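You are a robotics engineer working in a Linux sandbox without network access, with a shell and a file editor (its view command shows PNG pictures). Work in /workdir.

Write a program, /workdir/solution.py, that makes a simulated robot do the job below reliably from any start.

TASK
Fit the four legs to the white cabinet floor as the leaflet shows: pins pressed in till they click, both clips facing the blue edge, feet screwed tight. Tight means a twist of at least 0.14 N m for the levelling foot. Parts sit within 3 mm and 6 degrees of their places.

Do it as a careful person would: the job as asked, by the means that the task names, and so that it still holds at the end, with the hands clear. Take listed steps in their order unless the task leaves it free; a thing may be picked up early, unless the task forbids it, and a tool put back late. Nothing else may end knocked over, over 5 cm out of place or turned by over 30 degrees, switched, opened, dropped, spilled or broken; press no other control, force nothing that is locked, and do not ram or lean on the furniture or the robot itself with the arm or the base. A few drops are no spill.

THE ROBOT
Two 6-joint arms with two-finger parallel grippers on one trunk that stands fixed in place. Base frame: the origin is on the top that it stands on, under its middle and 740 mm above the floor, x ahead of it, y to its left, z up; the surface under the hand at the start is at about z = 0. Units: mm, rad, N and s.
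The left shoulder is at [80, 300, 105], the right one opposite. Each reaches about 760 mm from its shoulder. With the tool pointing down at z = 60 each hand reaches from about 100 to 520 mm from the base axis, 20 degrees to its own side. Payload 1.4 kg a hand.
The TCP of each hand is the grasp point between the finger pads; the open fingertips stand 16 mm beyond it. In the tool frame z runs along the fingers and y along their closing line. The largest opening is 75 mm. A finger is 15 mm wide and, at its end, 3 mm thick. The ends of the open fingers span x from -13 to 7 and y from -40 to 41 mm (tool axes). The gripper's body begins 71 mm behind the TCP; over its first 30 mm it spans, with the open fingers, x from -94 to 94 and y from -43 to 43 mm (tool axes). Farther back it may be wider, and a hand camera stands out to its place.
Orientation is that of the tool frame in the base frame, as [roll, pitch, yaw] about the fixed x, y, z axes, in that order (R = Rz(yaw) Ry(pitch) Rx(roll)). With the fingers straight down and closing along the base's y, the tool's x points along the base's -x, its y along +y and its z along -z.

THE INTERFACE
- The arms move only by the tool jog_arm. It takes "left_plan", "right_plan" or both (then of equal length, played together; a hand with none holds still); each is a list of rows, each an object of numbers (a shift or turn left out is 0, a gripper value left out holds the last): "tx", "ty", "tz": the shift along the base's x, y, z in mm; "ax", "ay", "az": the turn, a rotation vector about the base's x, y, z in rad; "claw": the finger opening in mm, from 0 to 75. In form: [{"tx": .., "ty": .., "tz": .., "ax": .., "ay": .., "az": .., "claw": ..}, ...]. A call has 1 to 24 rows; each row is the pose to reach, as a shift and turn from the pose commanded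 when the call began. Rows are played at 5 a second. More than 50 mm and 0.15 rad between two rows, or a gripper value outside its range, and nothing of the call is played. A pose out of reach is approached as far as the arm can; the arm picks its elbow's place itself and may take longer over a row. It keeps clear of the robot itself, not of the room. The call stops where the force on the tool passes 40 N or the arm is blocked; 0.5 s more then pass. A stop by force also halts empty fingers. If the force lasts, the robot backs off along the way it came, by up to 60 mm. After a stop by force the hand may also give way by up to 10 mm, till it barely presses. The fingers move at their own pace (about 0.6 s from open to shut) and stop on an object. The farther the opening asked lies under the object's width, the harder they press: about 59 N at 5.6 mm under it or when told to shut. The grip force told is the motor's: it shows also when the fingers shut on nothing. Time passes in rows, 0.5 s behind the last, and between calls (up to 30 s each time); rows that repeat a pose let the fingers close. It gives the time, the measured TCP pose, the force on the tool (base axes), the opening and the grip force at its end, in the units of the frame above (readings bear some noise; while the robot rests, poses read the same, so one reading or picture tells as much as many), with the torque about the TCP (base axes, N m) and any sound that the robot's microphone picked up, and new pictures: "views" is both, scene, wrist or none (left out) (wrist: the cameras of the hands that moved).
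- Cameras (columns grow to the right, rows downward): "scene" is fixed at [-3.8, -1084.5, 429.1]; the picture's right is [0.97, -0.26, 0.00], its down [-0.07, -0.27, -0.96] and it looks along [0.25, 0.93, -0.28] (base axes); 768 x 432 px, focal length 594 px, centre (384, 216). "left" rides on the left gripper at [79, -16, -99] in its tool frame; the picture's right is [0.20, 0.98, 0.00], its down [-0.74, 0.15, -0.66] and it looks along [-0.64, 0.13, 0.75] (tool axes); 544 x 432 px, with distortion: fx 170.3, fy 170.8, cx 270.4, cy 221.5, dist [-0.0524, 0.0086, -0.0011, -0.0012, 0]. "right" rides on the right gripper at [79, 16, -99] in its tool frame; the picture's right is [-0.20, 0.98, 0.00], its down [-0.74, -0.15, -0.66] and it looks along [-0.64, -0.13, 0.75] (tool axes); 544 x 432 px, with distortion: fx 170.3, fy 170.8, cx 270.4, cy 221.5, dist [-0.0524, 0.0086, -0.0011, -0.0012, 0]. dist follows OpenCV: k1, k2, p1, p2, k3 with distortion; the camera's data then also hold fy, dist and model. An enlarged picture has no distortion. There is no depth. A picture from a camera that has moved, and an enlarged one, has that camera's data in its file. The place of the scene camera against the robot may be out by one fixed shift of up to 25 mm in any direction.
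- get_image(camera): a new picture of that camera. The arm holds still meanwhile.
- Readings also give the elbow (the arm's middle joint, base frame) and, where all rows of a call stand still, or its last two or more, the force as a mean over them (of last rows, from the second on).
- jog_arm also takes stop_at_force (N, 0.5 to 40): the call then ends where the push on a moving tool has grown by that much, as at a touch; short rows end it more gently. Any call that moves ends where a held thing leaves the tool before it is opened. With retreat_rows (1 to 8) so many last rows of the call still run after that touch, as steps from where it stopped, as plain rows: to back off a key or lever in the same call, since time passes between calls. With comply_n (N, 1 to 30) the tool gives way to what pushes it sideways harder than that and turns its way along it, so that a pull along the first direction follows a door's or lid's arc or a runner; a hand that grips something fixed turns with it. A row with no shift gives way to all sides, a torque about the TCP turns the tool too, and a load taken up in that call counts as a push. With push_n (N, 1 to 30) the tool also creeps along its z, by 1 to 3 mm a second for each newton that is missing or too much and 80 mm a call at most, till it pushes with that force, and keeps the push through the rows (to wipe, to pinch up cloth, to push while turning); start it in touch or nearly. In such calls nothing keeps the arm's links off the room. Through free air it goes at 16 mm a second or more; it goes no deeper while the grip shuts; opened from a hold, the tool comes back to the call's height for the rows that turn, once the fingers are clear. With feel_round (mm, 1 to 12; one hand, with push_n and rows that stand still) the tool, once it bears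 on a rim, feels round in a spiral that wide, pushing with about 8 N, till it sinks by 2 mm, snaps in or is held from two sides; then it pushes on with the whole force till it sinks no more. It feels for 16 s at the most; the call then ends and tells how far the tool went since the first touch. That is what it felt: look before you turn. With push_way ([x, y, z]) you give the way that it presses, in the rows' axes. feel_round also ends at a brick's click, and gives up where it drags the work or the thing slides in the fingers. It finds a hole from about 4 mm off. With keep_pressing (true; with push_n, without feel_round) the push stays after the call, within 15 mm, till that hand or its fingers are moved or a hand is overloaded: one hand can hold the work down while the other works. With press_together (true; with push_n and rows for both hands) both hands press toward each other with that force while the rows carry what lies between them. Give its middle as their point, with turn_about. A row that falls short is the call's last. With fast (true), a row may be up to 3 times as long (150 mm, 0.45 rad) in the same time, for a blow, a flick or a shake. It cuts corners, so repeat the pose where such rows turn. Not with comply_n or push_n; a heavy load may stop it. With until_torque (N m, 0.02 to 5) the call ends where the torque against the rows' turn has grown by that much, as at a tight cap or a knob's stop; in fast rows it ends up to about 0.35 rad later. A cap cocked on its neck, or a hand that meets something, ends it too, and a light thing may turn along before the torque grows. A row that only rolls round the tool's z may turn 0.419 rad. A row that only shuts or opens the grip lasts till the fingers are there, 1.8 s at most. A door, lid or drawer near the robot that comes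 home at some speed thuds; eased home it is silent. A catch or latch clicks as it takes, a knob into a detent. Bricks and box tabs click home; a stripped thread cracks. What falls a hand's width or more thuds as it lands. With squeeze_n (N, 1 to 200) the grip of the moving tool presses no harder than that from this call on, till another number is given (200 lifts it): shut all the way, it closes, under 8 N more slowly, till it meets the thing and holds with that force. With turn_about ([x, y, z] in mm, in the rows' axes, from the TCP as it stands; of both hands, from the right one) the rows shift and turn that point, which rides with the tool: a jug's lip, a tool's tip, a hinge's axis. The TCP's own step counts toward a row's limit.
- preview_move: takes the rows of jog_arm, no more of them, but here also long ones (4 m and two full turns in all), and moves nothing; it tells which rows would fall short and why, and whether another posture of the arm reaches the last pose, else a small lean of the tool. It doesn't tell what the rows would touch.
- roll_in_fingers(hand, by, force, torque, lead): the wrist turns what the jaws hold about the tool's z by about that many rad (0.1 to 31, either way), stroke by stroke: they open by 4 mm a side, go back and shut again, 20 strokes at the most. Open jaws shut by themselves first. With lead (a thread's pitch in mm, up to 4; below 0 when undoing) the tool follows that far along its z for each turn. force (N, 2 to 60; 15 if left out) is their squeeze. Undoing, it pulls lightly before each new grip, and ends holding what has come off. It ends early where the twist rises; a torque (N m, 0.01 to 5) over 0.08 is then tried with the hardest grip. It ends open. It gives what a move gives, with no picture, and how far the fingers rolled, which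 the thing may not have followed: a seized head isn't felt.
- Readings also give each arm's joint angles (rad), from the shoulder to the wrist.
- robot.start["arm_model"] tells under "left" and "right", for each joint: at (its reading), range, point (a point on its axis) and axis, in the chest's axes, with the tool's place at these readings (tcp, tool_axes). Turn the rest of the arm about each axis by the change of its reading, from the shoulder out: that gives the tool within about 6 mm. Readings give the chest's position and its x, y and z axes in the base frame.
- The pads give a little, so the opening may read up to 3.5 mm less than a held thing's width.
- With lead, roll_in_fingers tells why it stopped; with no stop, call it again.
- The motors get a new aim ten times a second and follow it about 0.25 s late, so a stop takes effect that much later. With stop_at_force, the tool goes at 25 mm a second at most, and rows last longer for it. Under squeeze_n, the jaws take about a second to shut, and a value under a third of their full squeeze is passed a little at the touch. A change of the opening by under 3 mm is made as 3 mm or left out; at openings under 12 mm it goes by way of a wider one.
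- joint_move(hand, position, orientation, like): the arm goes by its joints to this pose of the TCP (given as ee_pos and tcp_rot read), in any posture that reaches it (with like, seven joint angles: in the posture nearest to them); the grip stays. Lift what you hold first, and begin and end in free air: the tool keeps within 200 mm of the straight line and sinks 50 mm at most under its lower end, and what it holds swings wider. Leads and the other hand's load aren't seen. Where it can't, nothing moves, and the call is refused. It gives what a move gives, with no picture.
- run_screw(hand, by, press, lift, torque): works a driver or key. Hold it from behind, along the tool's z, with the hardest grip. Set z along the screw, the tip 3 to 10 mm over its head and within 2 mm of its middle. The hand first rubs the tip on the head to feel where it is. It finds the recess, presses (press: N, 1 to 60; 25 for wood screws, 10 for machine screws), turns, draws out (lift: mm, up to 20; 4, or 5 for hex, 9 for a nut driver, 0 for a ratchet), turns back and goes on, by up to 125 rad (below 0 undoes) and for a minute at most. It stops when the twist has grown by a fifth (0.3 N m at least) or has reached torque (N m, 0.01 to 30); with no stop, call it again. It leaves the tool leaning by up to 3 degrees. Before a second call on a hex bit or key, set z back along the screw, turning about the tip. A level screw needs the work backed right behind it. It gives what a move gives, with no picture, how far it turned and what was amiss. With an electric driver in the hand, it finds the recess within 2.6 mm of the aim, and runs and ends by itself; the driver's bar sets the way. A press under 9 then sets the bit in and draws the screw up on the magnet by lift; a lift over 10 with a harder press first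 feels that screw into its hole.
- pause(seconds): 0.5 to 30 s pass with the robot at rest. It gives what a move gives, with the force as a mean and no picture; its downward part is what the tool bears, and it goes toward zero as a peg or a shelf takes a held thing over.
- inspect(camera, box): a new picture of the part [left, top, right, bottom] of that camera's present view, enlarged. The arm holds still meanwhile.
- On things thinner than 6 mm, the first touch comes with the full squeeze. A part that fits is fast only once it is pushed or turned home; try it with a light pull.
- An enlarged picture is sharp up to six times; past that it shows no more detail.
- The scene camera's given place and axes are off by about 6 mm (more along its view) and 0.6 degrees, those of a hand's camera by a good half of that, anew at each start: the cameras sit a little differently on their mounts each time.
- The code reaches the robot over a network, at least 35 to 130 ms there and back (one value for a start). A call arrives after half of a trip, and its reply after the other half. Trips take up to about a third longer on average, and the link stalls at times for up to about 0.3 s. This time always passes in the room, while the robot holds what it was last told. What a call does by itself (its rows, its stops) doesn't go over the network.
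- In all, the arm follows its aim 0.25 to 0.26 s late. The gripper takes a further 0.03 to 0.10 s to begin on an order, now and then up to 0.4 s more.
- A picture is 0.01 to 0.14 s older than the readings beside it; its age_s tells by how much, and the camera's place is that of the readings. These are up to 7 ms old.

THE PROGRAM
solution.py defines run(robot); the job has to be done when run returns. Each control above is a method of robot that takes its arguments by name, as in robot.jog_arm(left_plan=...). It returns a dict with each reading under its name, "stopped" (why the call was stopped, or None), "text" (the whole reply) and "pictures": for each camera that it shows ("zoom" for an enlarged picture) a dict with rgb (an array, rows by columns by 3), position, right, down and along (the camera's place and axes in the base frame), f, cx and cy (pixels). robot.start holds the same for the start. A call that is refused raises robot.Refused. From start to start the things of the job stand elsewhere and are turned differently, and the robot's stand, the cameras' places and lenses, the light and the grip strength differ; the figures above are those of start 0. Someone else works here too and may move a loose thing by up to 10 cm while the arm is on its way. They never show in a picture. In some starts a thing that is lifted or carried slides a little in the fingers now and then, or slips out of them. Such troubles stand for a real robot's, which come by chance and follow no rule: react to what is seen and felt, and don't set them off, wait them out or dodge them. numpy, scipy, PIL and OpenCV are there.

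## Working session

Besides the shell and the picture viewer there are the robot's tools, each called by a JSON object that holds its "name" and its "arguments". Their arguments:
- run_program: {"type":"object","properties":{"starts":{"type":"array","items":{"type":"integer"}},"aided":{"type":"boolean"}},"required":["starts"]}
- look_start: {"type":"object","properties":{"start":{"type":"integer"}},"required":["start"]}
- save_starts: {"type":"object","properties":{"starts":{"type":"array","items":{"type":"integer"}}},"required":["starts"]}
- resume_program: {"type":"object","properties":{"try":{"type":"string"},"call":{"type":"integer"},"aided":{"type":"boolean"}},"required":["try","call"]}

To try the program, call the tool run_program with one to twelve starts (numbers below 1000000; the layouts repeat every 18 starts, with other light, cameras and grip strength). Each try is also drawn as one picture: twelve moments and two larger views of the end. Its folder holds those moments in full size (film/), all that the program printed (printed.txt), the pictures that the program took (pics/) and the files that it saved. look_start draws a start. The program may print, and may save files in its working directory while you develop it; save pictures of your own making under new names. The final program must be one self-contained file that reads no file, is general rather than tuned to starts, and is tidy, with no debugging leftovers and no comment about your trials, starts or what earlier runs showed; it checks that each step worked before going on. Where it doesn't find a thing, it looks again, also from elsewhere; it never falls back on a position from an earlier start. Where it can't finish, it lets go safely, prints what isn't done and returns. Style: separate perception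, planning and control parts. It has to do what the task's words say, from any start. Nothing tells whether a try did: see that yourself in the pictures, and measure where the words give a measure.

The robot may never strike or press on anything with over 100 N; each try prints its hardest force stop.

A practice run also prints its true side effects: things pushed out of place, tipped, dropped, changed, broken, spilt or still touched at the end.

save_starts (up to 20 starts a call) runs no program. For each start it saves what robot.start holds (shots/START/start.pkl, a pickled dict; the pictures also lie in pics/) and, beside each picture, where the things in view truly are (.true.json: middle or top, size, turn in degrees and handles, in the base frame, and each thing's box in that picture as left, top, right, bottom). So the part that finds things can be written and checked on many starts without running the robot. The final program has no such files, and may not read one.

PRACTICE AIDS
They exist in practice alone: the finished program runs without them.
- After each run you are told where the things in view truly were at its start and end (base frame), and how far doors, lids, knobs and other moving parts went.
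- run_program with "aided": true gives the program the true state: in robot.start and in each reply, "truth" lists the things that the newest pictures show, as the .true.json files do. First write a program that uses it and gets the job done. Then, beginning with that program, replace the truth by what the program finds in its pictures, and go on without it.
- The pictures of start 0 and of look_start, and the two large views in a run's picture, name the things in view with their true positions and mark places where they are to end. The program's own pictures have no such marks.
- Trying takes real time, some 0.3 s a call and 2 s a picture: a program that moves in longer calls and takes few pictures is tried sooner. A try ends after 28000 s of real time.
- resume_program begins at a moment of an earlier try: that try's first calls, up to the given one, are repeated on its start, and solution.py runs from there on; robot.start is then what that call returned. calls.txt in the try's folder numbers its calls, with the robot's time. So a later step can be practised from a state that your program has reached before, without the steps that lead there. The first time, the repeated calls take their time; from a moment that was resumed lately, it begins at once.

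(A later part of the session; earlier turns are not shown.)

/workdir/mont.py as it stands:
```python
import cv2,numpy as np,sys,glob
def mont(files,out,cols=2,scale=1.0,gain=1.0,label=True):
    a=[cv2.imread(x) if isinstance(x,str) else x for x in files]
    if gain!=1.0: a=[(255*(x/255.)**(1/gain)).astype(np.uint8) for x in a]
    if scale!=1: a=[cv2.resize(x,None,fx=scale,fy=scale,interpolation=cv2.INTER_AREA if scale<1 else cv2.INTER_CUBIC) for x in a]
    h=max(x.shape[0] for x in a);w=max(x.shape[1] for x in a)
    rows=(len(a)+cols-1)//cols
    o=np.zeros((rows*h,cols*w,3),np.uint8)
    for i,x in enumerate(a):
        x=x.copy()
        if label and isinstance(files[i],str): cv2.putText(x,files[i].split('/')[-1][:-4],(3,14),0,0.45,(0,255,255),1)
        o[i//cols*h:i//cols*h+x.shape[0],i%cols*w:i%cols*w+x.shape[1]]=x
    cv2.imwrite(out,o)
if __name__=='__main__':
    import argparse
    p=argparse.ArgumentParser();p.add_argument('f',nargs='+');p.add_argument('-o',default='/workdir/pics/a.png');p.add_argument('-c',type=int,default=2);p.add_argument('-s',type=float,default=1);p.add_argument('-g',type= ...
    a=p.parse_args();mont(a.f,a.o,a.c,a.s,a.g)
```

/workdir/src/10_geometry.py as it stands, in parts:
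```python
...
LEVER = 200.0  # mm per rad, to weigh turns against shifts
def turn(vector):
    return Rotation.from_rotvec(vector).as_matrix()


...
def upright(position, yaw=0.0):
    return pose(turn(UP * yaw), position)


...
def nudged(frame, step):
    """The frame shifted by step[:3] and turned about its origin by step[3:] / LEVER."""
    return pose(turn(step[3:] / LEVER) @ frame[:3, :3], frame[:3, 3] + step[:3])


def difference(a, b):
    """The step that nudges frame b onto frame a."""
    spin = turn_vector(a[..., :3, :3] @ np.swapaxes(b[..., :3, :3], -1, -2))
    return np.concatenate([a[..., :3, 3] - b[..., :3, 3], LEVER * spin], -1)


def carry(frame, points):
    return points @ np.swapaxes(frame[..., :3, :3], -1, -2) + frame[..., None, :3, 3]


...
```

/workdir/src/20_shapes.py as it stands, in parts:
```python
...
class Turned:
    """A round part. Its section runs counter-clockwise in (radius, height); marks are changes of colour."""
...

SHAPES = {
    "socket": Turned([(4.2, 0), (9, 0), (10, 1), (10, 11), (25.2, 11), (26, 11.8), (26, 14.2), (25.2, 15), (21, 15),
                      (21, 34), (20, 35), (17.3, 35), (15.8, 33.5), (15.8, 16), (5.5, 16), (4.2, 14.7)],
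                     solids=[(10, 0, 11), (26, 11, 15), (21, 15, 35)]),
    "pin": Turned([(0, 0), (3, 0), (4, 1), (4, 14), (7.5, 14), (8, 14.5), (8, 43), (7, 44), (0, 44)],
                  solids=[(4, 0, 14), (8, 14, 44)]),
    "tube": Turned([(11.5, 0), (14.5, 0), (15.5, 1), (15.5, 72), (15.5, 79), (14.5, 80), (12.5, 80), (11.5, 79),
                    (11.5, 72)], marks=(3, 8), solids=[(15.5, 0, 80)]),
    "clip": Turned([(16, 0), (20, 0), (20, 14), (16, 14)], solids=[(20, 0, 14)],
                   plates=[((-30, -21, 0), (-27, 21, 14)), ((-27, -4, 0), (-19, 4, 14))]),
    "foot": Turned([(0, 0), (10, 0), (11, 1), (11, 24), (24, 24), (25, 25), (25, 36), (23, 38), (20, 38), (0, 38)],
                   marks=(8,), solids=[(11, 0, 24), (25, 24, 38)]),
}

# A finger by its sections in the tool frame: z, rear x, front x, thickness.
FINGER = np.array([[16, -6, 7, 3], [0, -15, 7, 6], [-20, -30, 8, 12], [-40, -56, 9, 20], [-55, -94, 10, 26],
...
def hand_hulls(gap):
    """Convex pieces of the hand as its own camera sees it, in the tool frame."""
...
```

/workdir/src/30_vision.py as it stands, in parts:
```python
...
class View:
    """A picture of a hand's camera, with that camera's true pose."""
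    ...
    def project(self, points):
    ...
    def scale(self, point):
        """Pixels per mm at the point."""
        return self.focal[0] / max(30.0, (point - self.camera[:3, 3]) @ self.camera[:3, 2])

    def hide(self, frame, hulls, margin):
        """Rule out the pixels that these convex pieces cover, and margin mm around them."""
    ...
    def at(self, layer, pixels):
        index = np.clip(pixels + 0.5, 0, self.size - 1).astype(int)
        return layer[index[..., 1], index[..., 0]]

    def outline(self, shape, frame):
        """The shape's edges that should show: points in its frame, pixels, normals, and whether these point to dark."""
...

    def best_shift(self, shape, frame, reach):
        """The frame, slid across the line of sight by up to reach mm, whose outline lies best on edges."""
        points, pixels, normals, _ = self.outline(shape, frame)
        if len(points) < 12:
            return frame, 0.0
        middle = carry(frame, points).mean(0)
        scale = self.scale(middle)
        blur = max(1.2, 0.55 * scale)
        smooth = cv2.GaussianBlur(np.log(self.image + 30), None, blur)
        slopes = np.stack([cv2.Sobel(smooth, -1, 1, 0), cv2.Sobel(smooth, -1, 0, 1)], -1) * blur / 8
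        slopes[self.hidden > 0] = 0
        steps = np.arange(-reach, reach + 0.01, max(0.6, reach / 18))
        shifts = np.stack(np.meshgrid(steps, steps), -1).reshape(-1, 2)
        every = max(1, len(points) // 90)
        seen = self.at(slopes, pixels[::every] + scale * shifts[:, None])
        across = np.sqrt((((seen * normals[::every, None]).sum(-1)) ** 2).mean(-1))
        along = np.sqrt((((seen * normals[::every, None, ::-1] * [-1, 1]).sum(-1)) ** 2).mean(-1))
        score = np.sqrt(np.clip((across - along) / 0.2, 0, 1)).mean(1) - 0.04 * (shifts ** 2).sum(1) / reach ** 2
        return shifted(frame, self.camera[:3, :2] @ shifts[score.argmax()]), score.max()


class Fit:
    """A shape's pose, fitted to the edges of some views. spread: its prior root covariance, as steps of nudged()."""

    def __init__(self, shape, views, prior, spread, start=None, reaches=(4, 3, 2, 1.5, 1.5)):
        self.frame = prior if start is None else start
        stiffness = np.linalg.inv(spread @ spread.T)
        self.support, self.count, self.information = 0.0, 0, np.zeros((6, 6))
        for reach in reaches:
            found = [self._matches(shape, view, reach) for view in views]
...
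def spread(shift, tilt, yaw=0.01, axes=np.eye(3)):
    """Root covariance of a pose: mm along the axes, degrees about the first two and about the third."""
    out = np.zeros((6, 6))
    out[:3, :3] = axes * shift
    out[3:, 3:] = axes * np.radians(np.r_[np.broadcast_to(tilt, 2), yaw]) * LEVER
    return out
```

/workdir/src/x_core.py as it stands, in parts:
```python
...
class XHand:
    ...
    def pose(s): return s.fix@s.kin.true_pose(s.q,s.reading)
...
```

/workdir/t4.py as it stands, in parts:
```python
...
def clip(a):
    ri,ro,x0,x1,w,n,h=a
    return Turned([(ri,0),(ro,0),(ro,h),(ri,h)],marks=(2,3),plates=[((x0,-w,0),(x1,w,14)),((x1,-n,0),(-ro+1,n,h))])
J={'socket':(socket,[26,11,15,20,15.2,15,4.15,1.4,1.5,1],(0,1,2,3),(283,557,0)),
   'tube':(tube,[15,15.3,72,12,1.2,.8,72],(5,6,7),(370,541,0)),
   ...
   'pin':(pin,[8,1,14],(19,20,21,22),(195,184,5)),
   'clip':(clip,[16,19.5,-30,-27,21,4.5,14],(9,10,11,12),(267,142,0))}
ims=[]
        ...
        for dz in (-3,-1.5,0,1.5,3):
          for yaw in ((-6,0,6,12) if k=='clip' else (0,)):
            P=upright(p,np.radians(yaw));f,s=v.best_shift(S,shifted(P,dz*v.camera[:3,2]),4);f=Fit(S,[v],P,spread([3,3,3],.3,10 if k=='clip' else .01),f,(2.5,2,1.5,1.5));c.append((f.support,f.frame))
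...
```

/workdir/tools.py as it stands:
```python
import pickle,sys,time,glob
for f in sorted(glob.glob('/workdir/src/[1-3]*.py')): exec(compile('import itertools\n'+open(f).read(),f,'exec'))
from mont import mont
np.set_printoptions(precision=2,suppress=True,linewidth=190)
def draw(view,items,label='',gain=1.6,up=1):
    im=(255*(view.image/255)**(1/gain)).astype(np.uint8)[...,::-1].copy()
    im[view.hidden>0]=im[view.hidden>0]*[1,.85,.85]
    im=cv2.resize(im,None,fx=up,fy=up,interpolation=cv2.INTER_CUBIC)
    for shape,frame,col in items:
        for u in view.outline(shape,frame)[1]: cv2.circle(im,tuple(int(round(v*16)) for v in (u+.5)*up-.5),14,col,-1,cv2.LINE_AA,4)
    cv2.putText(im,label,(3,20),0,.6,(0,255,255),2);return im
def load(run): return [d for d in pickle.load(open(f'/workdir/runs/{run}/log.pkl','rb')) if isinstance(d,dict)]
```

View /workdir/pics/a.png

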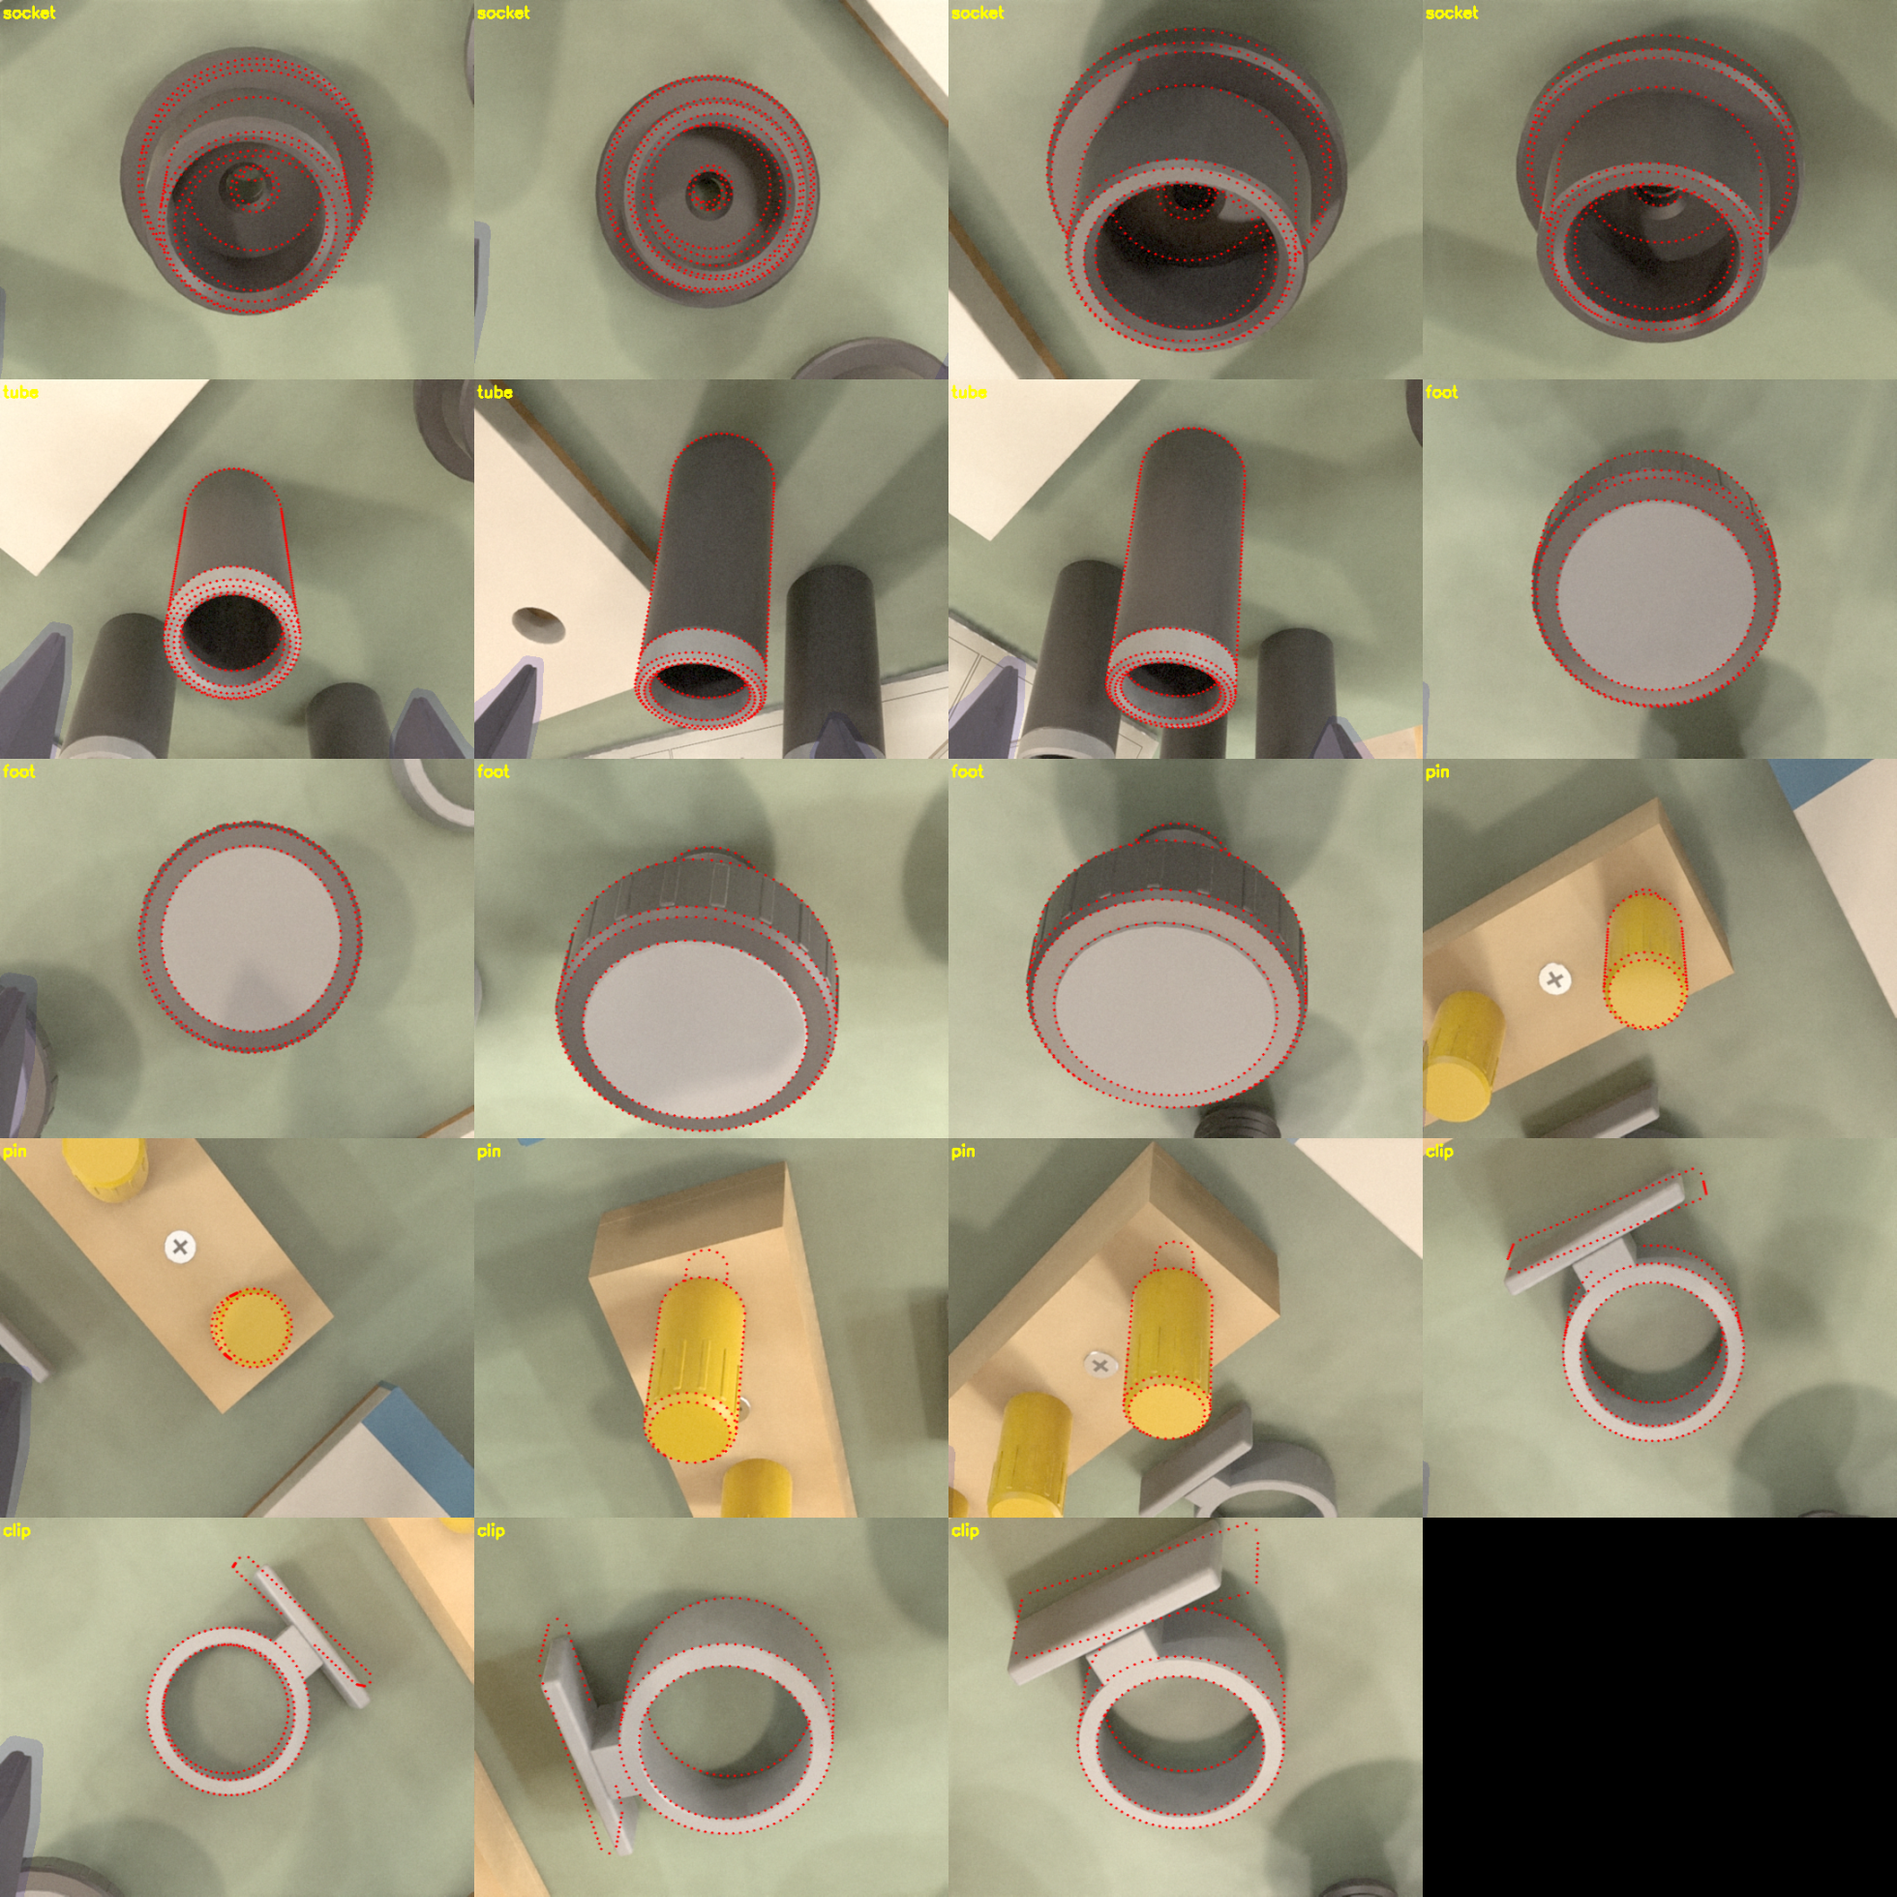

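```bash
cd /workdir; sed -i 's/\[26,11,15,20,15.2,15,4.15,1.4,1.5,1\]/[28,11,15,21.5,16.3,15,4.3,1.6,1.6,1]/; s/\[16,19.5,-30,-27,21,4.5,14\]/[16.5,20.5,-31.5,-28.5,20,5.4,14]/; s/(-6,0,6,12)/(-3,1,5)/; s/10 if k==.clip. else .01/3 if k=="clip" else .01/; s/(267,142,0)/(266.5,141,0)/' t4.py; python t4.py socket clip
```

```text
socket [28.16 11.07 15.89 21.74 16.57 16.11  4.33  1.68  1.85  0.91]
   [-1.04  0.81 -0.86  0.07  1.08 -0.  ]
   [-0.46  1.42 -0.46  1.68  0.15  0.  ]
   [ 1.69  0.59 -0.09  2.1   0.26  0.  ]
   [ 0.7   0.6   0.18  0.51  1.15 -0.  ]
clip [ 16.59  20.5  -30.72 -28.94  20.16   8.68  13.09]
   [ 0.23 -1.76 -0.87 -2.99 -1.86 -2.01]
   [ 0.14  0.26 -0.28 -5.42  1.56 -5.65]
   [ 0.36 -1.17  0.87 -1.51  0.05 22.97]
   [-0.25  0.17  0.39 -1.01  1.76 -3.58]
```

View /workdir/pics/a.png

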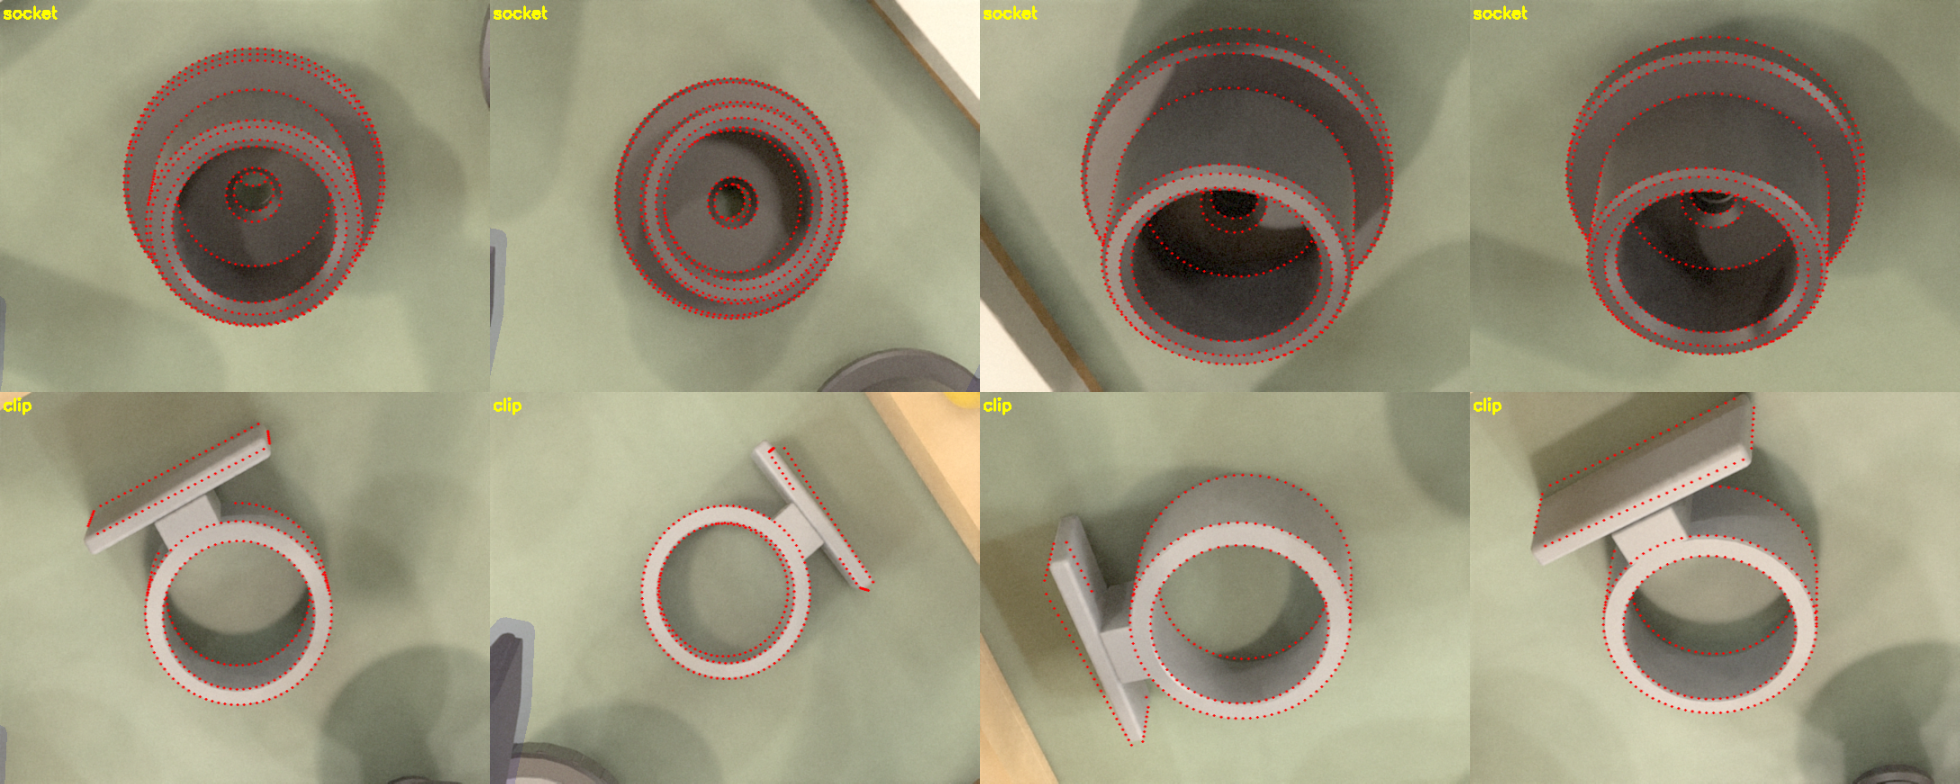

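```bash
cd /workdir; sed -i 's/ri,ro,x0,x1,w,n,h=a/ri,ro,x0,x1,w,n,h,hp=a/; s/(x1,w,14)/(x1,w,hp)/; s/\[16.5,20.5,-31.5,-28.5,20,5.4,14\]/[16.5,20.5,-31,-28,20,5.4,13,17]/' t4.py; python t4.py clip; python - <<'E'
from tools import *
L=[d for d in load('009_start10') if d['tag']!='wide']
im=cv2.resize(L[13]['pic']['rgb'][150:330,230:450,::-1],None,fx=3,fy=3,interpolation=cv2.INTER_CUBIC)
mont([cv2.imread('pics/a.png'),im],'pics/a.png',1,1)
E
```

```text
clip [ 16.76  20.72 -30.31 -27.9   20.86   7.59  12.34  15.09]
   [ 0.38 -1.94 -1.22 -2.41  2.26 -3.21]
   [ 0.06  0.46 -2.14 -4.77  3.66  8.13]
   [-0.02 -2.43 -0.01 -2.04  0.17  8.08]
   [ 0.86 -0.44 -0.33 -0.88  1.64  2.22]
```

View /workdir/pics/a.png

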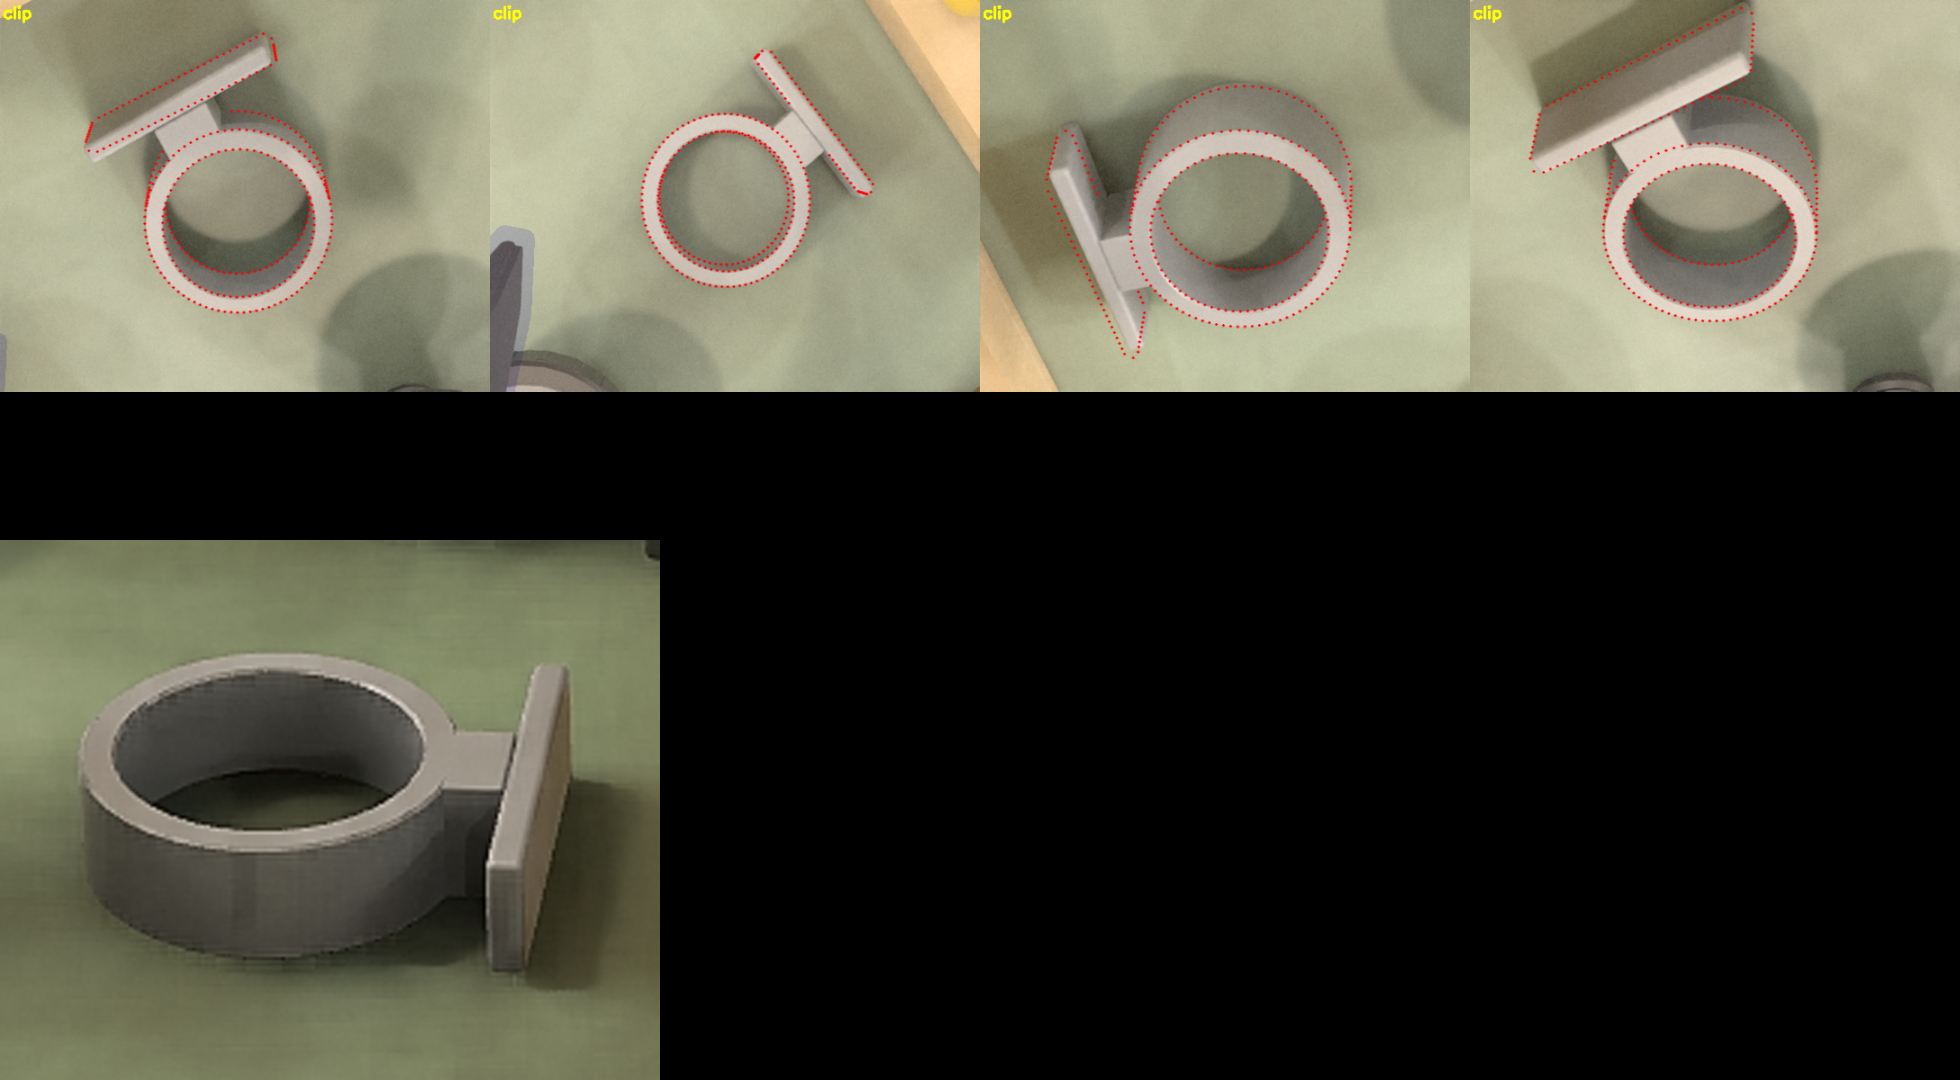

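```bash
cd /workdir; python - <<'E'
import re
s=open('src/20_shapes.py').read()
a=s.index('SHAPES = {');b=s.index('# A finger by')
s=s[:a]+'''SHAPES = {
    "socket": Turned([(4.3, 0), (9, 0), (10, 1), (10, 11), (28, 11), (28, 15), (27, 16), (21.6, 16), (21.6, 34.1),
                      (20.7, 35), (18.3, 35), (16.5, 33.2), (16.5, 16), (6, 16), (4.3, 14.3)],
                     marks=range(5, 15), solids=[(10, 0, 11), (28, 11, 16), (21.6, 16, 35)]),
    "pin": Turned([(0, 0), (3, 0), (4, 1), (4, 14), (8, 14), (8, 43), (7, 44), (0, 44)],
                  marks=(6,), solids=[(4, 0, 14), (8, 14, 44)]),
    "tube": Turned([(12.4, 0), (15, 0), (16, 1), (16, 72.2), (16, 79), (15, 80), (13.6, 80), (12.4, 78.8),
                    (12.4, 71.8)], marks=(3, 5, 6, 7, 8), solids=[(16, 0, 80)]),
    "clip": Turned([(16.6, 0.5), (20.5, 0.5), (20.5, 13.5), (16.6, 13.5)], marks=(2, 3), solids=[(20.5, 0, 14)],
                   plates=[((-30.4, -20.5, 0), (-27.7, 20.5, 15)), ((-27.7, -5.5, 0.5), (-19.5, 5.5, 13.5))]),
    "foot": Turned([(0, 0), (10, 0), (11.5, 1.5), (11.5, 26), (24.9, 26), (24.9, 37.1), (23.9, 38.1), (20, 38.1),
                    (20, 38.5), (0, 38.5)], marks=(8,), solids=[(11.5, 0, 26), (25, 26, 38.5)]),
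}

'''+s[b:]
open('src/20_shapes.py','w').write(s)
s=open('src/30_vision.py').read()
a=s.index('    def best_shift');b=s.index('class Fit')
s=s[:a]+'''    def scores(self, shape, frame, candidates, blur):
        """How well the shape's outline lies on edges (0 to 1) for poses near the frame; blur is in mm."""
        points, _, normals, _ = self.outline(shape, frame)
        if len(points) < 12:
            return np.zeros(len(candidates))
        width = max(1.0, blur * self.scale(frame[:3, 3]))
        smooth = cv2.GaussianBlur(np.log(self.image + 30), None, width)
        slopes = np.stack([cv2.Sobel(smooth, -1, 1, 0), cv2.Sobel(smooth, -1, 0, 1)], -1) * width / 8
        slopes[self.hidden > 0] = 0
        tensor = np.einsum("...ca,...cb->...ab", slopes, slopes) / 3
        every = max(1, len(points) // 120)
        seen, normals = self.at(tensor, self.project(carry(candidates, points[::every]))), normals[::every]
        across = np.einsum("...pab,pa,pb->...p", seen, normals, normals)
        along = np.maximum(seen[..., 0, 0] + seen[..., 1, 1] - across, 0)
        return np.sqrt(np.clip((np.sqrt(np.abs(across)) - np.sqrt(along)) / 0.15, 0, 1)).mean(-1)


'''+s[b:]
s+='''

def around(frame, ways, step=0.8):
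    """The poses on a grid about the frame; each of the ways is a step of nudged() that reaches to the grid's end."""
    lines = [np.linspace(-1, 1, 1 + 2 * int(np.ceil(np.linalg.norm(way[:3]) / step + np.linalg.norm(way[3:]) / 6)))
             for way in ways]
    steps = np.stack(np.meshgrid(*lines), -1).reshape(-1, len(ways)) @ np.array(ways)
    return pose(turn(steps[:, 3:] / LEVER) @ frame[:3, :3], frame[:3, 3] + steps[:, :3])


def locate(shape, view, prior, doubt, ways, tries=3):
    """The best of several fits, begun at the likeliest poses of a grid about the prior."""
    candidates = around(prior, ways)
    scores, fits = view.scores(shape, prior, candidates, 0.45), []
    for _ in range(tries):
        start = candidates[scores.argmax()]
        fits.append(Fit(shape, [view], prior, doubt, start))
        scores[np.linalg.norm(difference(candidates, start) * [1, 1, 1, 0.2, 0.2, 0.2], axis=1) < 1.3] = -1
    return max(fits, key=lambda fit: fit.count)
'''
open('src/30_vision.py','w').write(s)
E
cat > t1.py <<'E'
from tools import *
L=[d for d in load('008_start10') if d['tag']!='wide']
NM={'socket':'leg socket','pin':'locking pin','tube':'leg tube'}
ims=[]
for i in (0,1,3,5,6,7,9,12,13,15):
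    d=L[i];k=d['tag'].split('_')[0];S=SHAPES[k]
    x=min([x for x in d['truth'] if x['name']==NM[k]],key=lambda x:np.linalg.norm(np.array(x['centre'])-d['pose'][:3,3]+[0,0,30]))
    P=upright(np.array(x['centre'])-[0,0,S.height/2])
    v=View(d['pic'],d['cam']).hide(d['pose'],hand_hulls(d['gap']),.5)
    t0=time.time();f=locate(S,v,P,spread([4,4,4],2),np.eye(6)[:2]*6)
    print(d['tag'],difference(f.frame,P),f.support.round(2),f.count.round(),f.doubt,time.time()-t0)
    ims.append(draw(v,[(S,f.frame,(0,0,255))],d['tag']))
mont(ims,'pics/a.png',4,.85)
E
python t1.py
```

```text
socket_table [ 0.05  2.09 -0.44  1.02  0.44 -0.  ] 0.69 456.0 [0.05 0.04 0.06 0.25 0.24 0.03] 0.3152658939361572
socket_grip [-0.2   1.29 -1.71 -2.68  0.8   0.  ] 0.75 413.0 [0.04 0.04 0.05 0.25 0.21 0.03] 0.2677891254425049
socket_hover [ 0.03 -0.59 -0.18 -1.75  1.82  0.  ] 0.7 382.0 [0.04 0.04 0.05 0.28 0.22 0.03] 0.20886778831481934
socket_set [-1.23 -0.63 -0.68 -0.58  0.9   0.  ] 0.68 444.0 [0.03 0.03 0.05 0.22 0.19 0.03] 0.2095935344696045
pin_table [-3.56 -1.06  4.05 -1.91 -8.7   0.01] 0.45 47.0 [0.22 0.15 0.52 0.83 1.28 0.03] 0.13773274421691895
pin_grip [-2.79 -0.75  0.03 -1.73  1.19 -0.  ] 0.65 32.0 [0.24 0.15 0.36 1.08 0.87 0.03] 0.12846016883850098
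pin_hover [-0.22 -2.14 -0.83 -0.45  1.29  0.  ] 0.74 35.0 [0.16 0.14 0.34 0.77 0.88 0.03] 0.13476991653442383
tube_table [ 0.94  1.92  0.9   1.1  -0.59 -0.  ] 0.68 266.0 [0.06 0.05 0.09 0.14 0.14 0.03] 0.20666241645812988
tube_grip [-0.01  1.3   0.01  5.48  1.16 -0.  ] 0.71 173.0 [0.05 0.06 0.08 0.14 0.15 0.03] 0.20182251930236816
tube_hover [-0.12 -0.54 -0.7   3.49  2.26  0.  ] 0.82 211.0 [0.06 0.05 0.08 0.13 0.15 0.03] 0.17004895210266113
```

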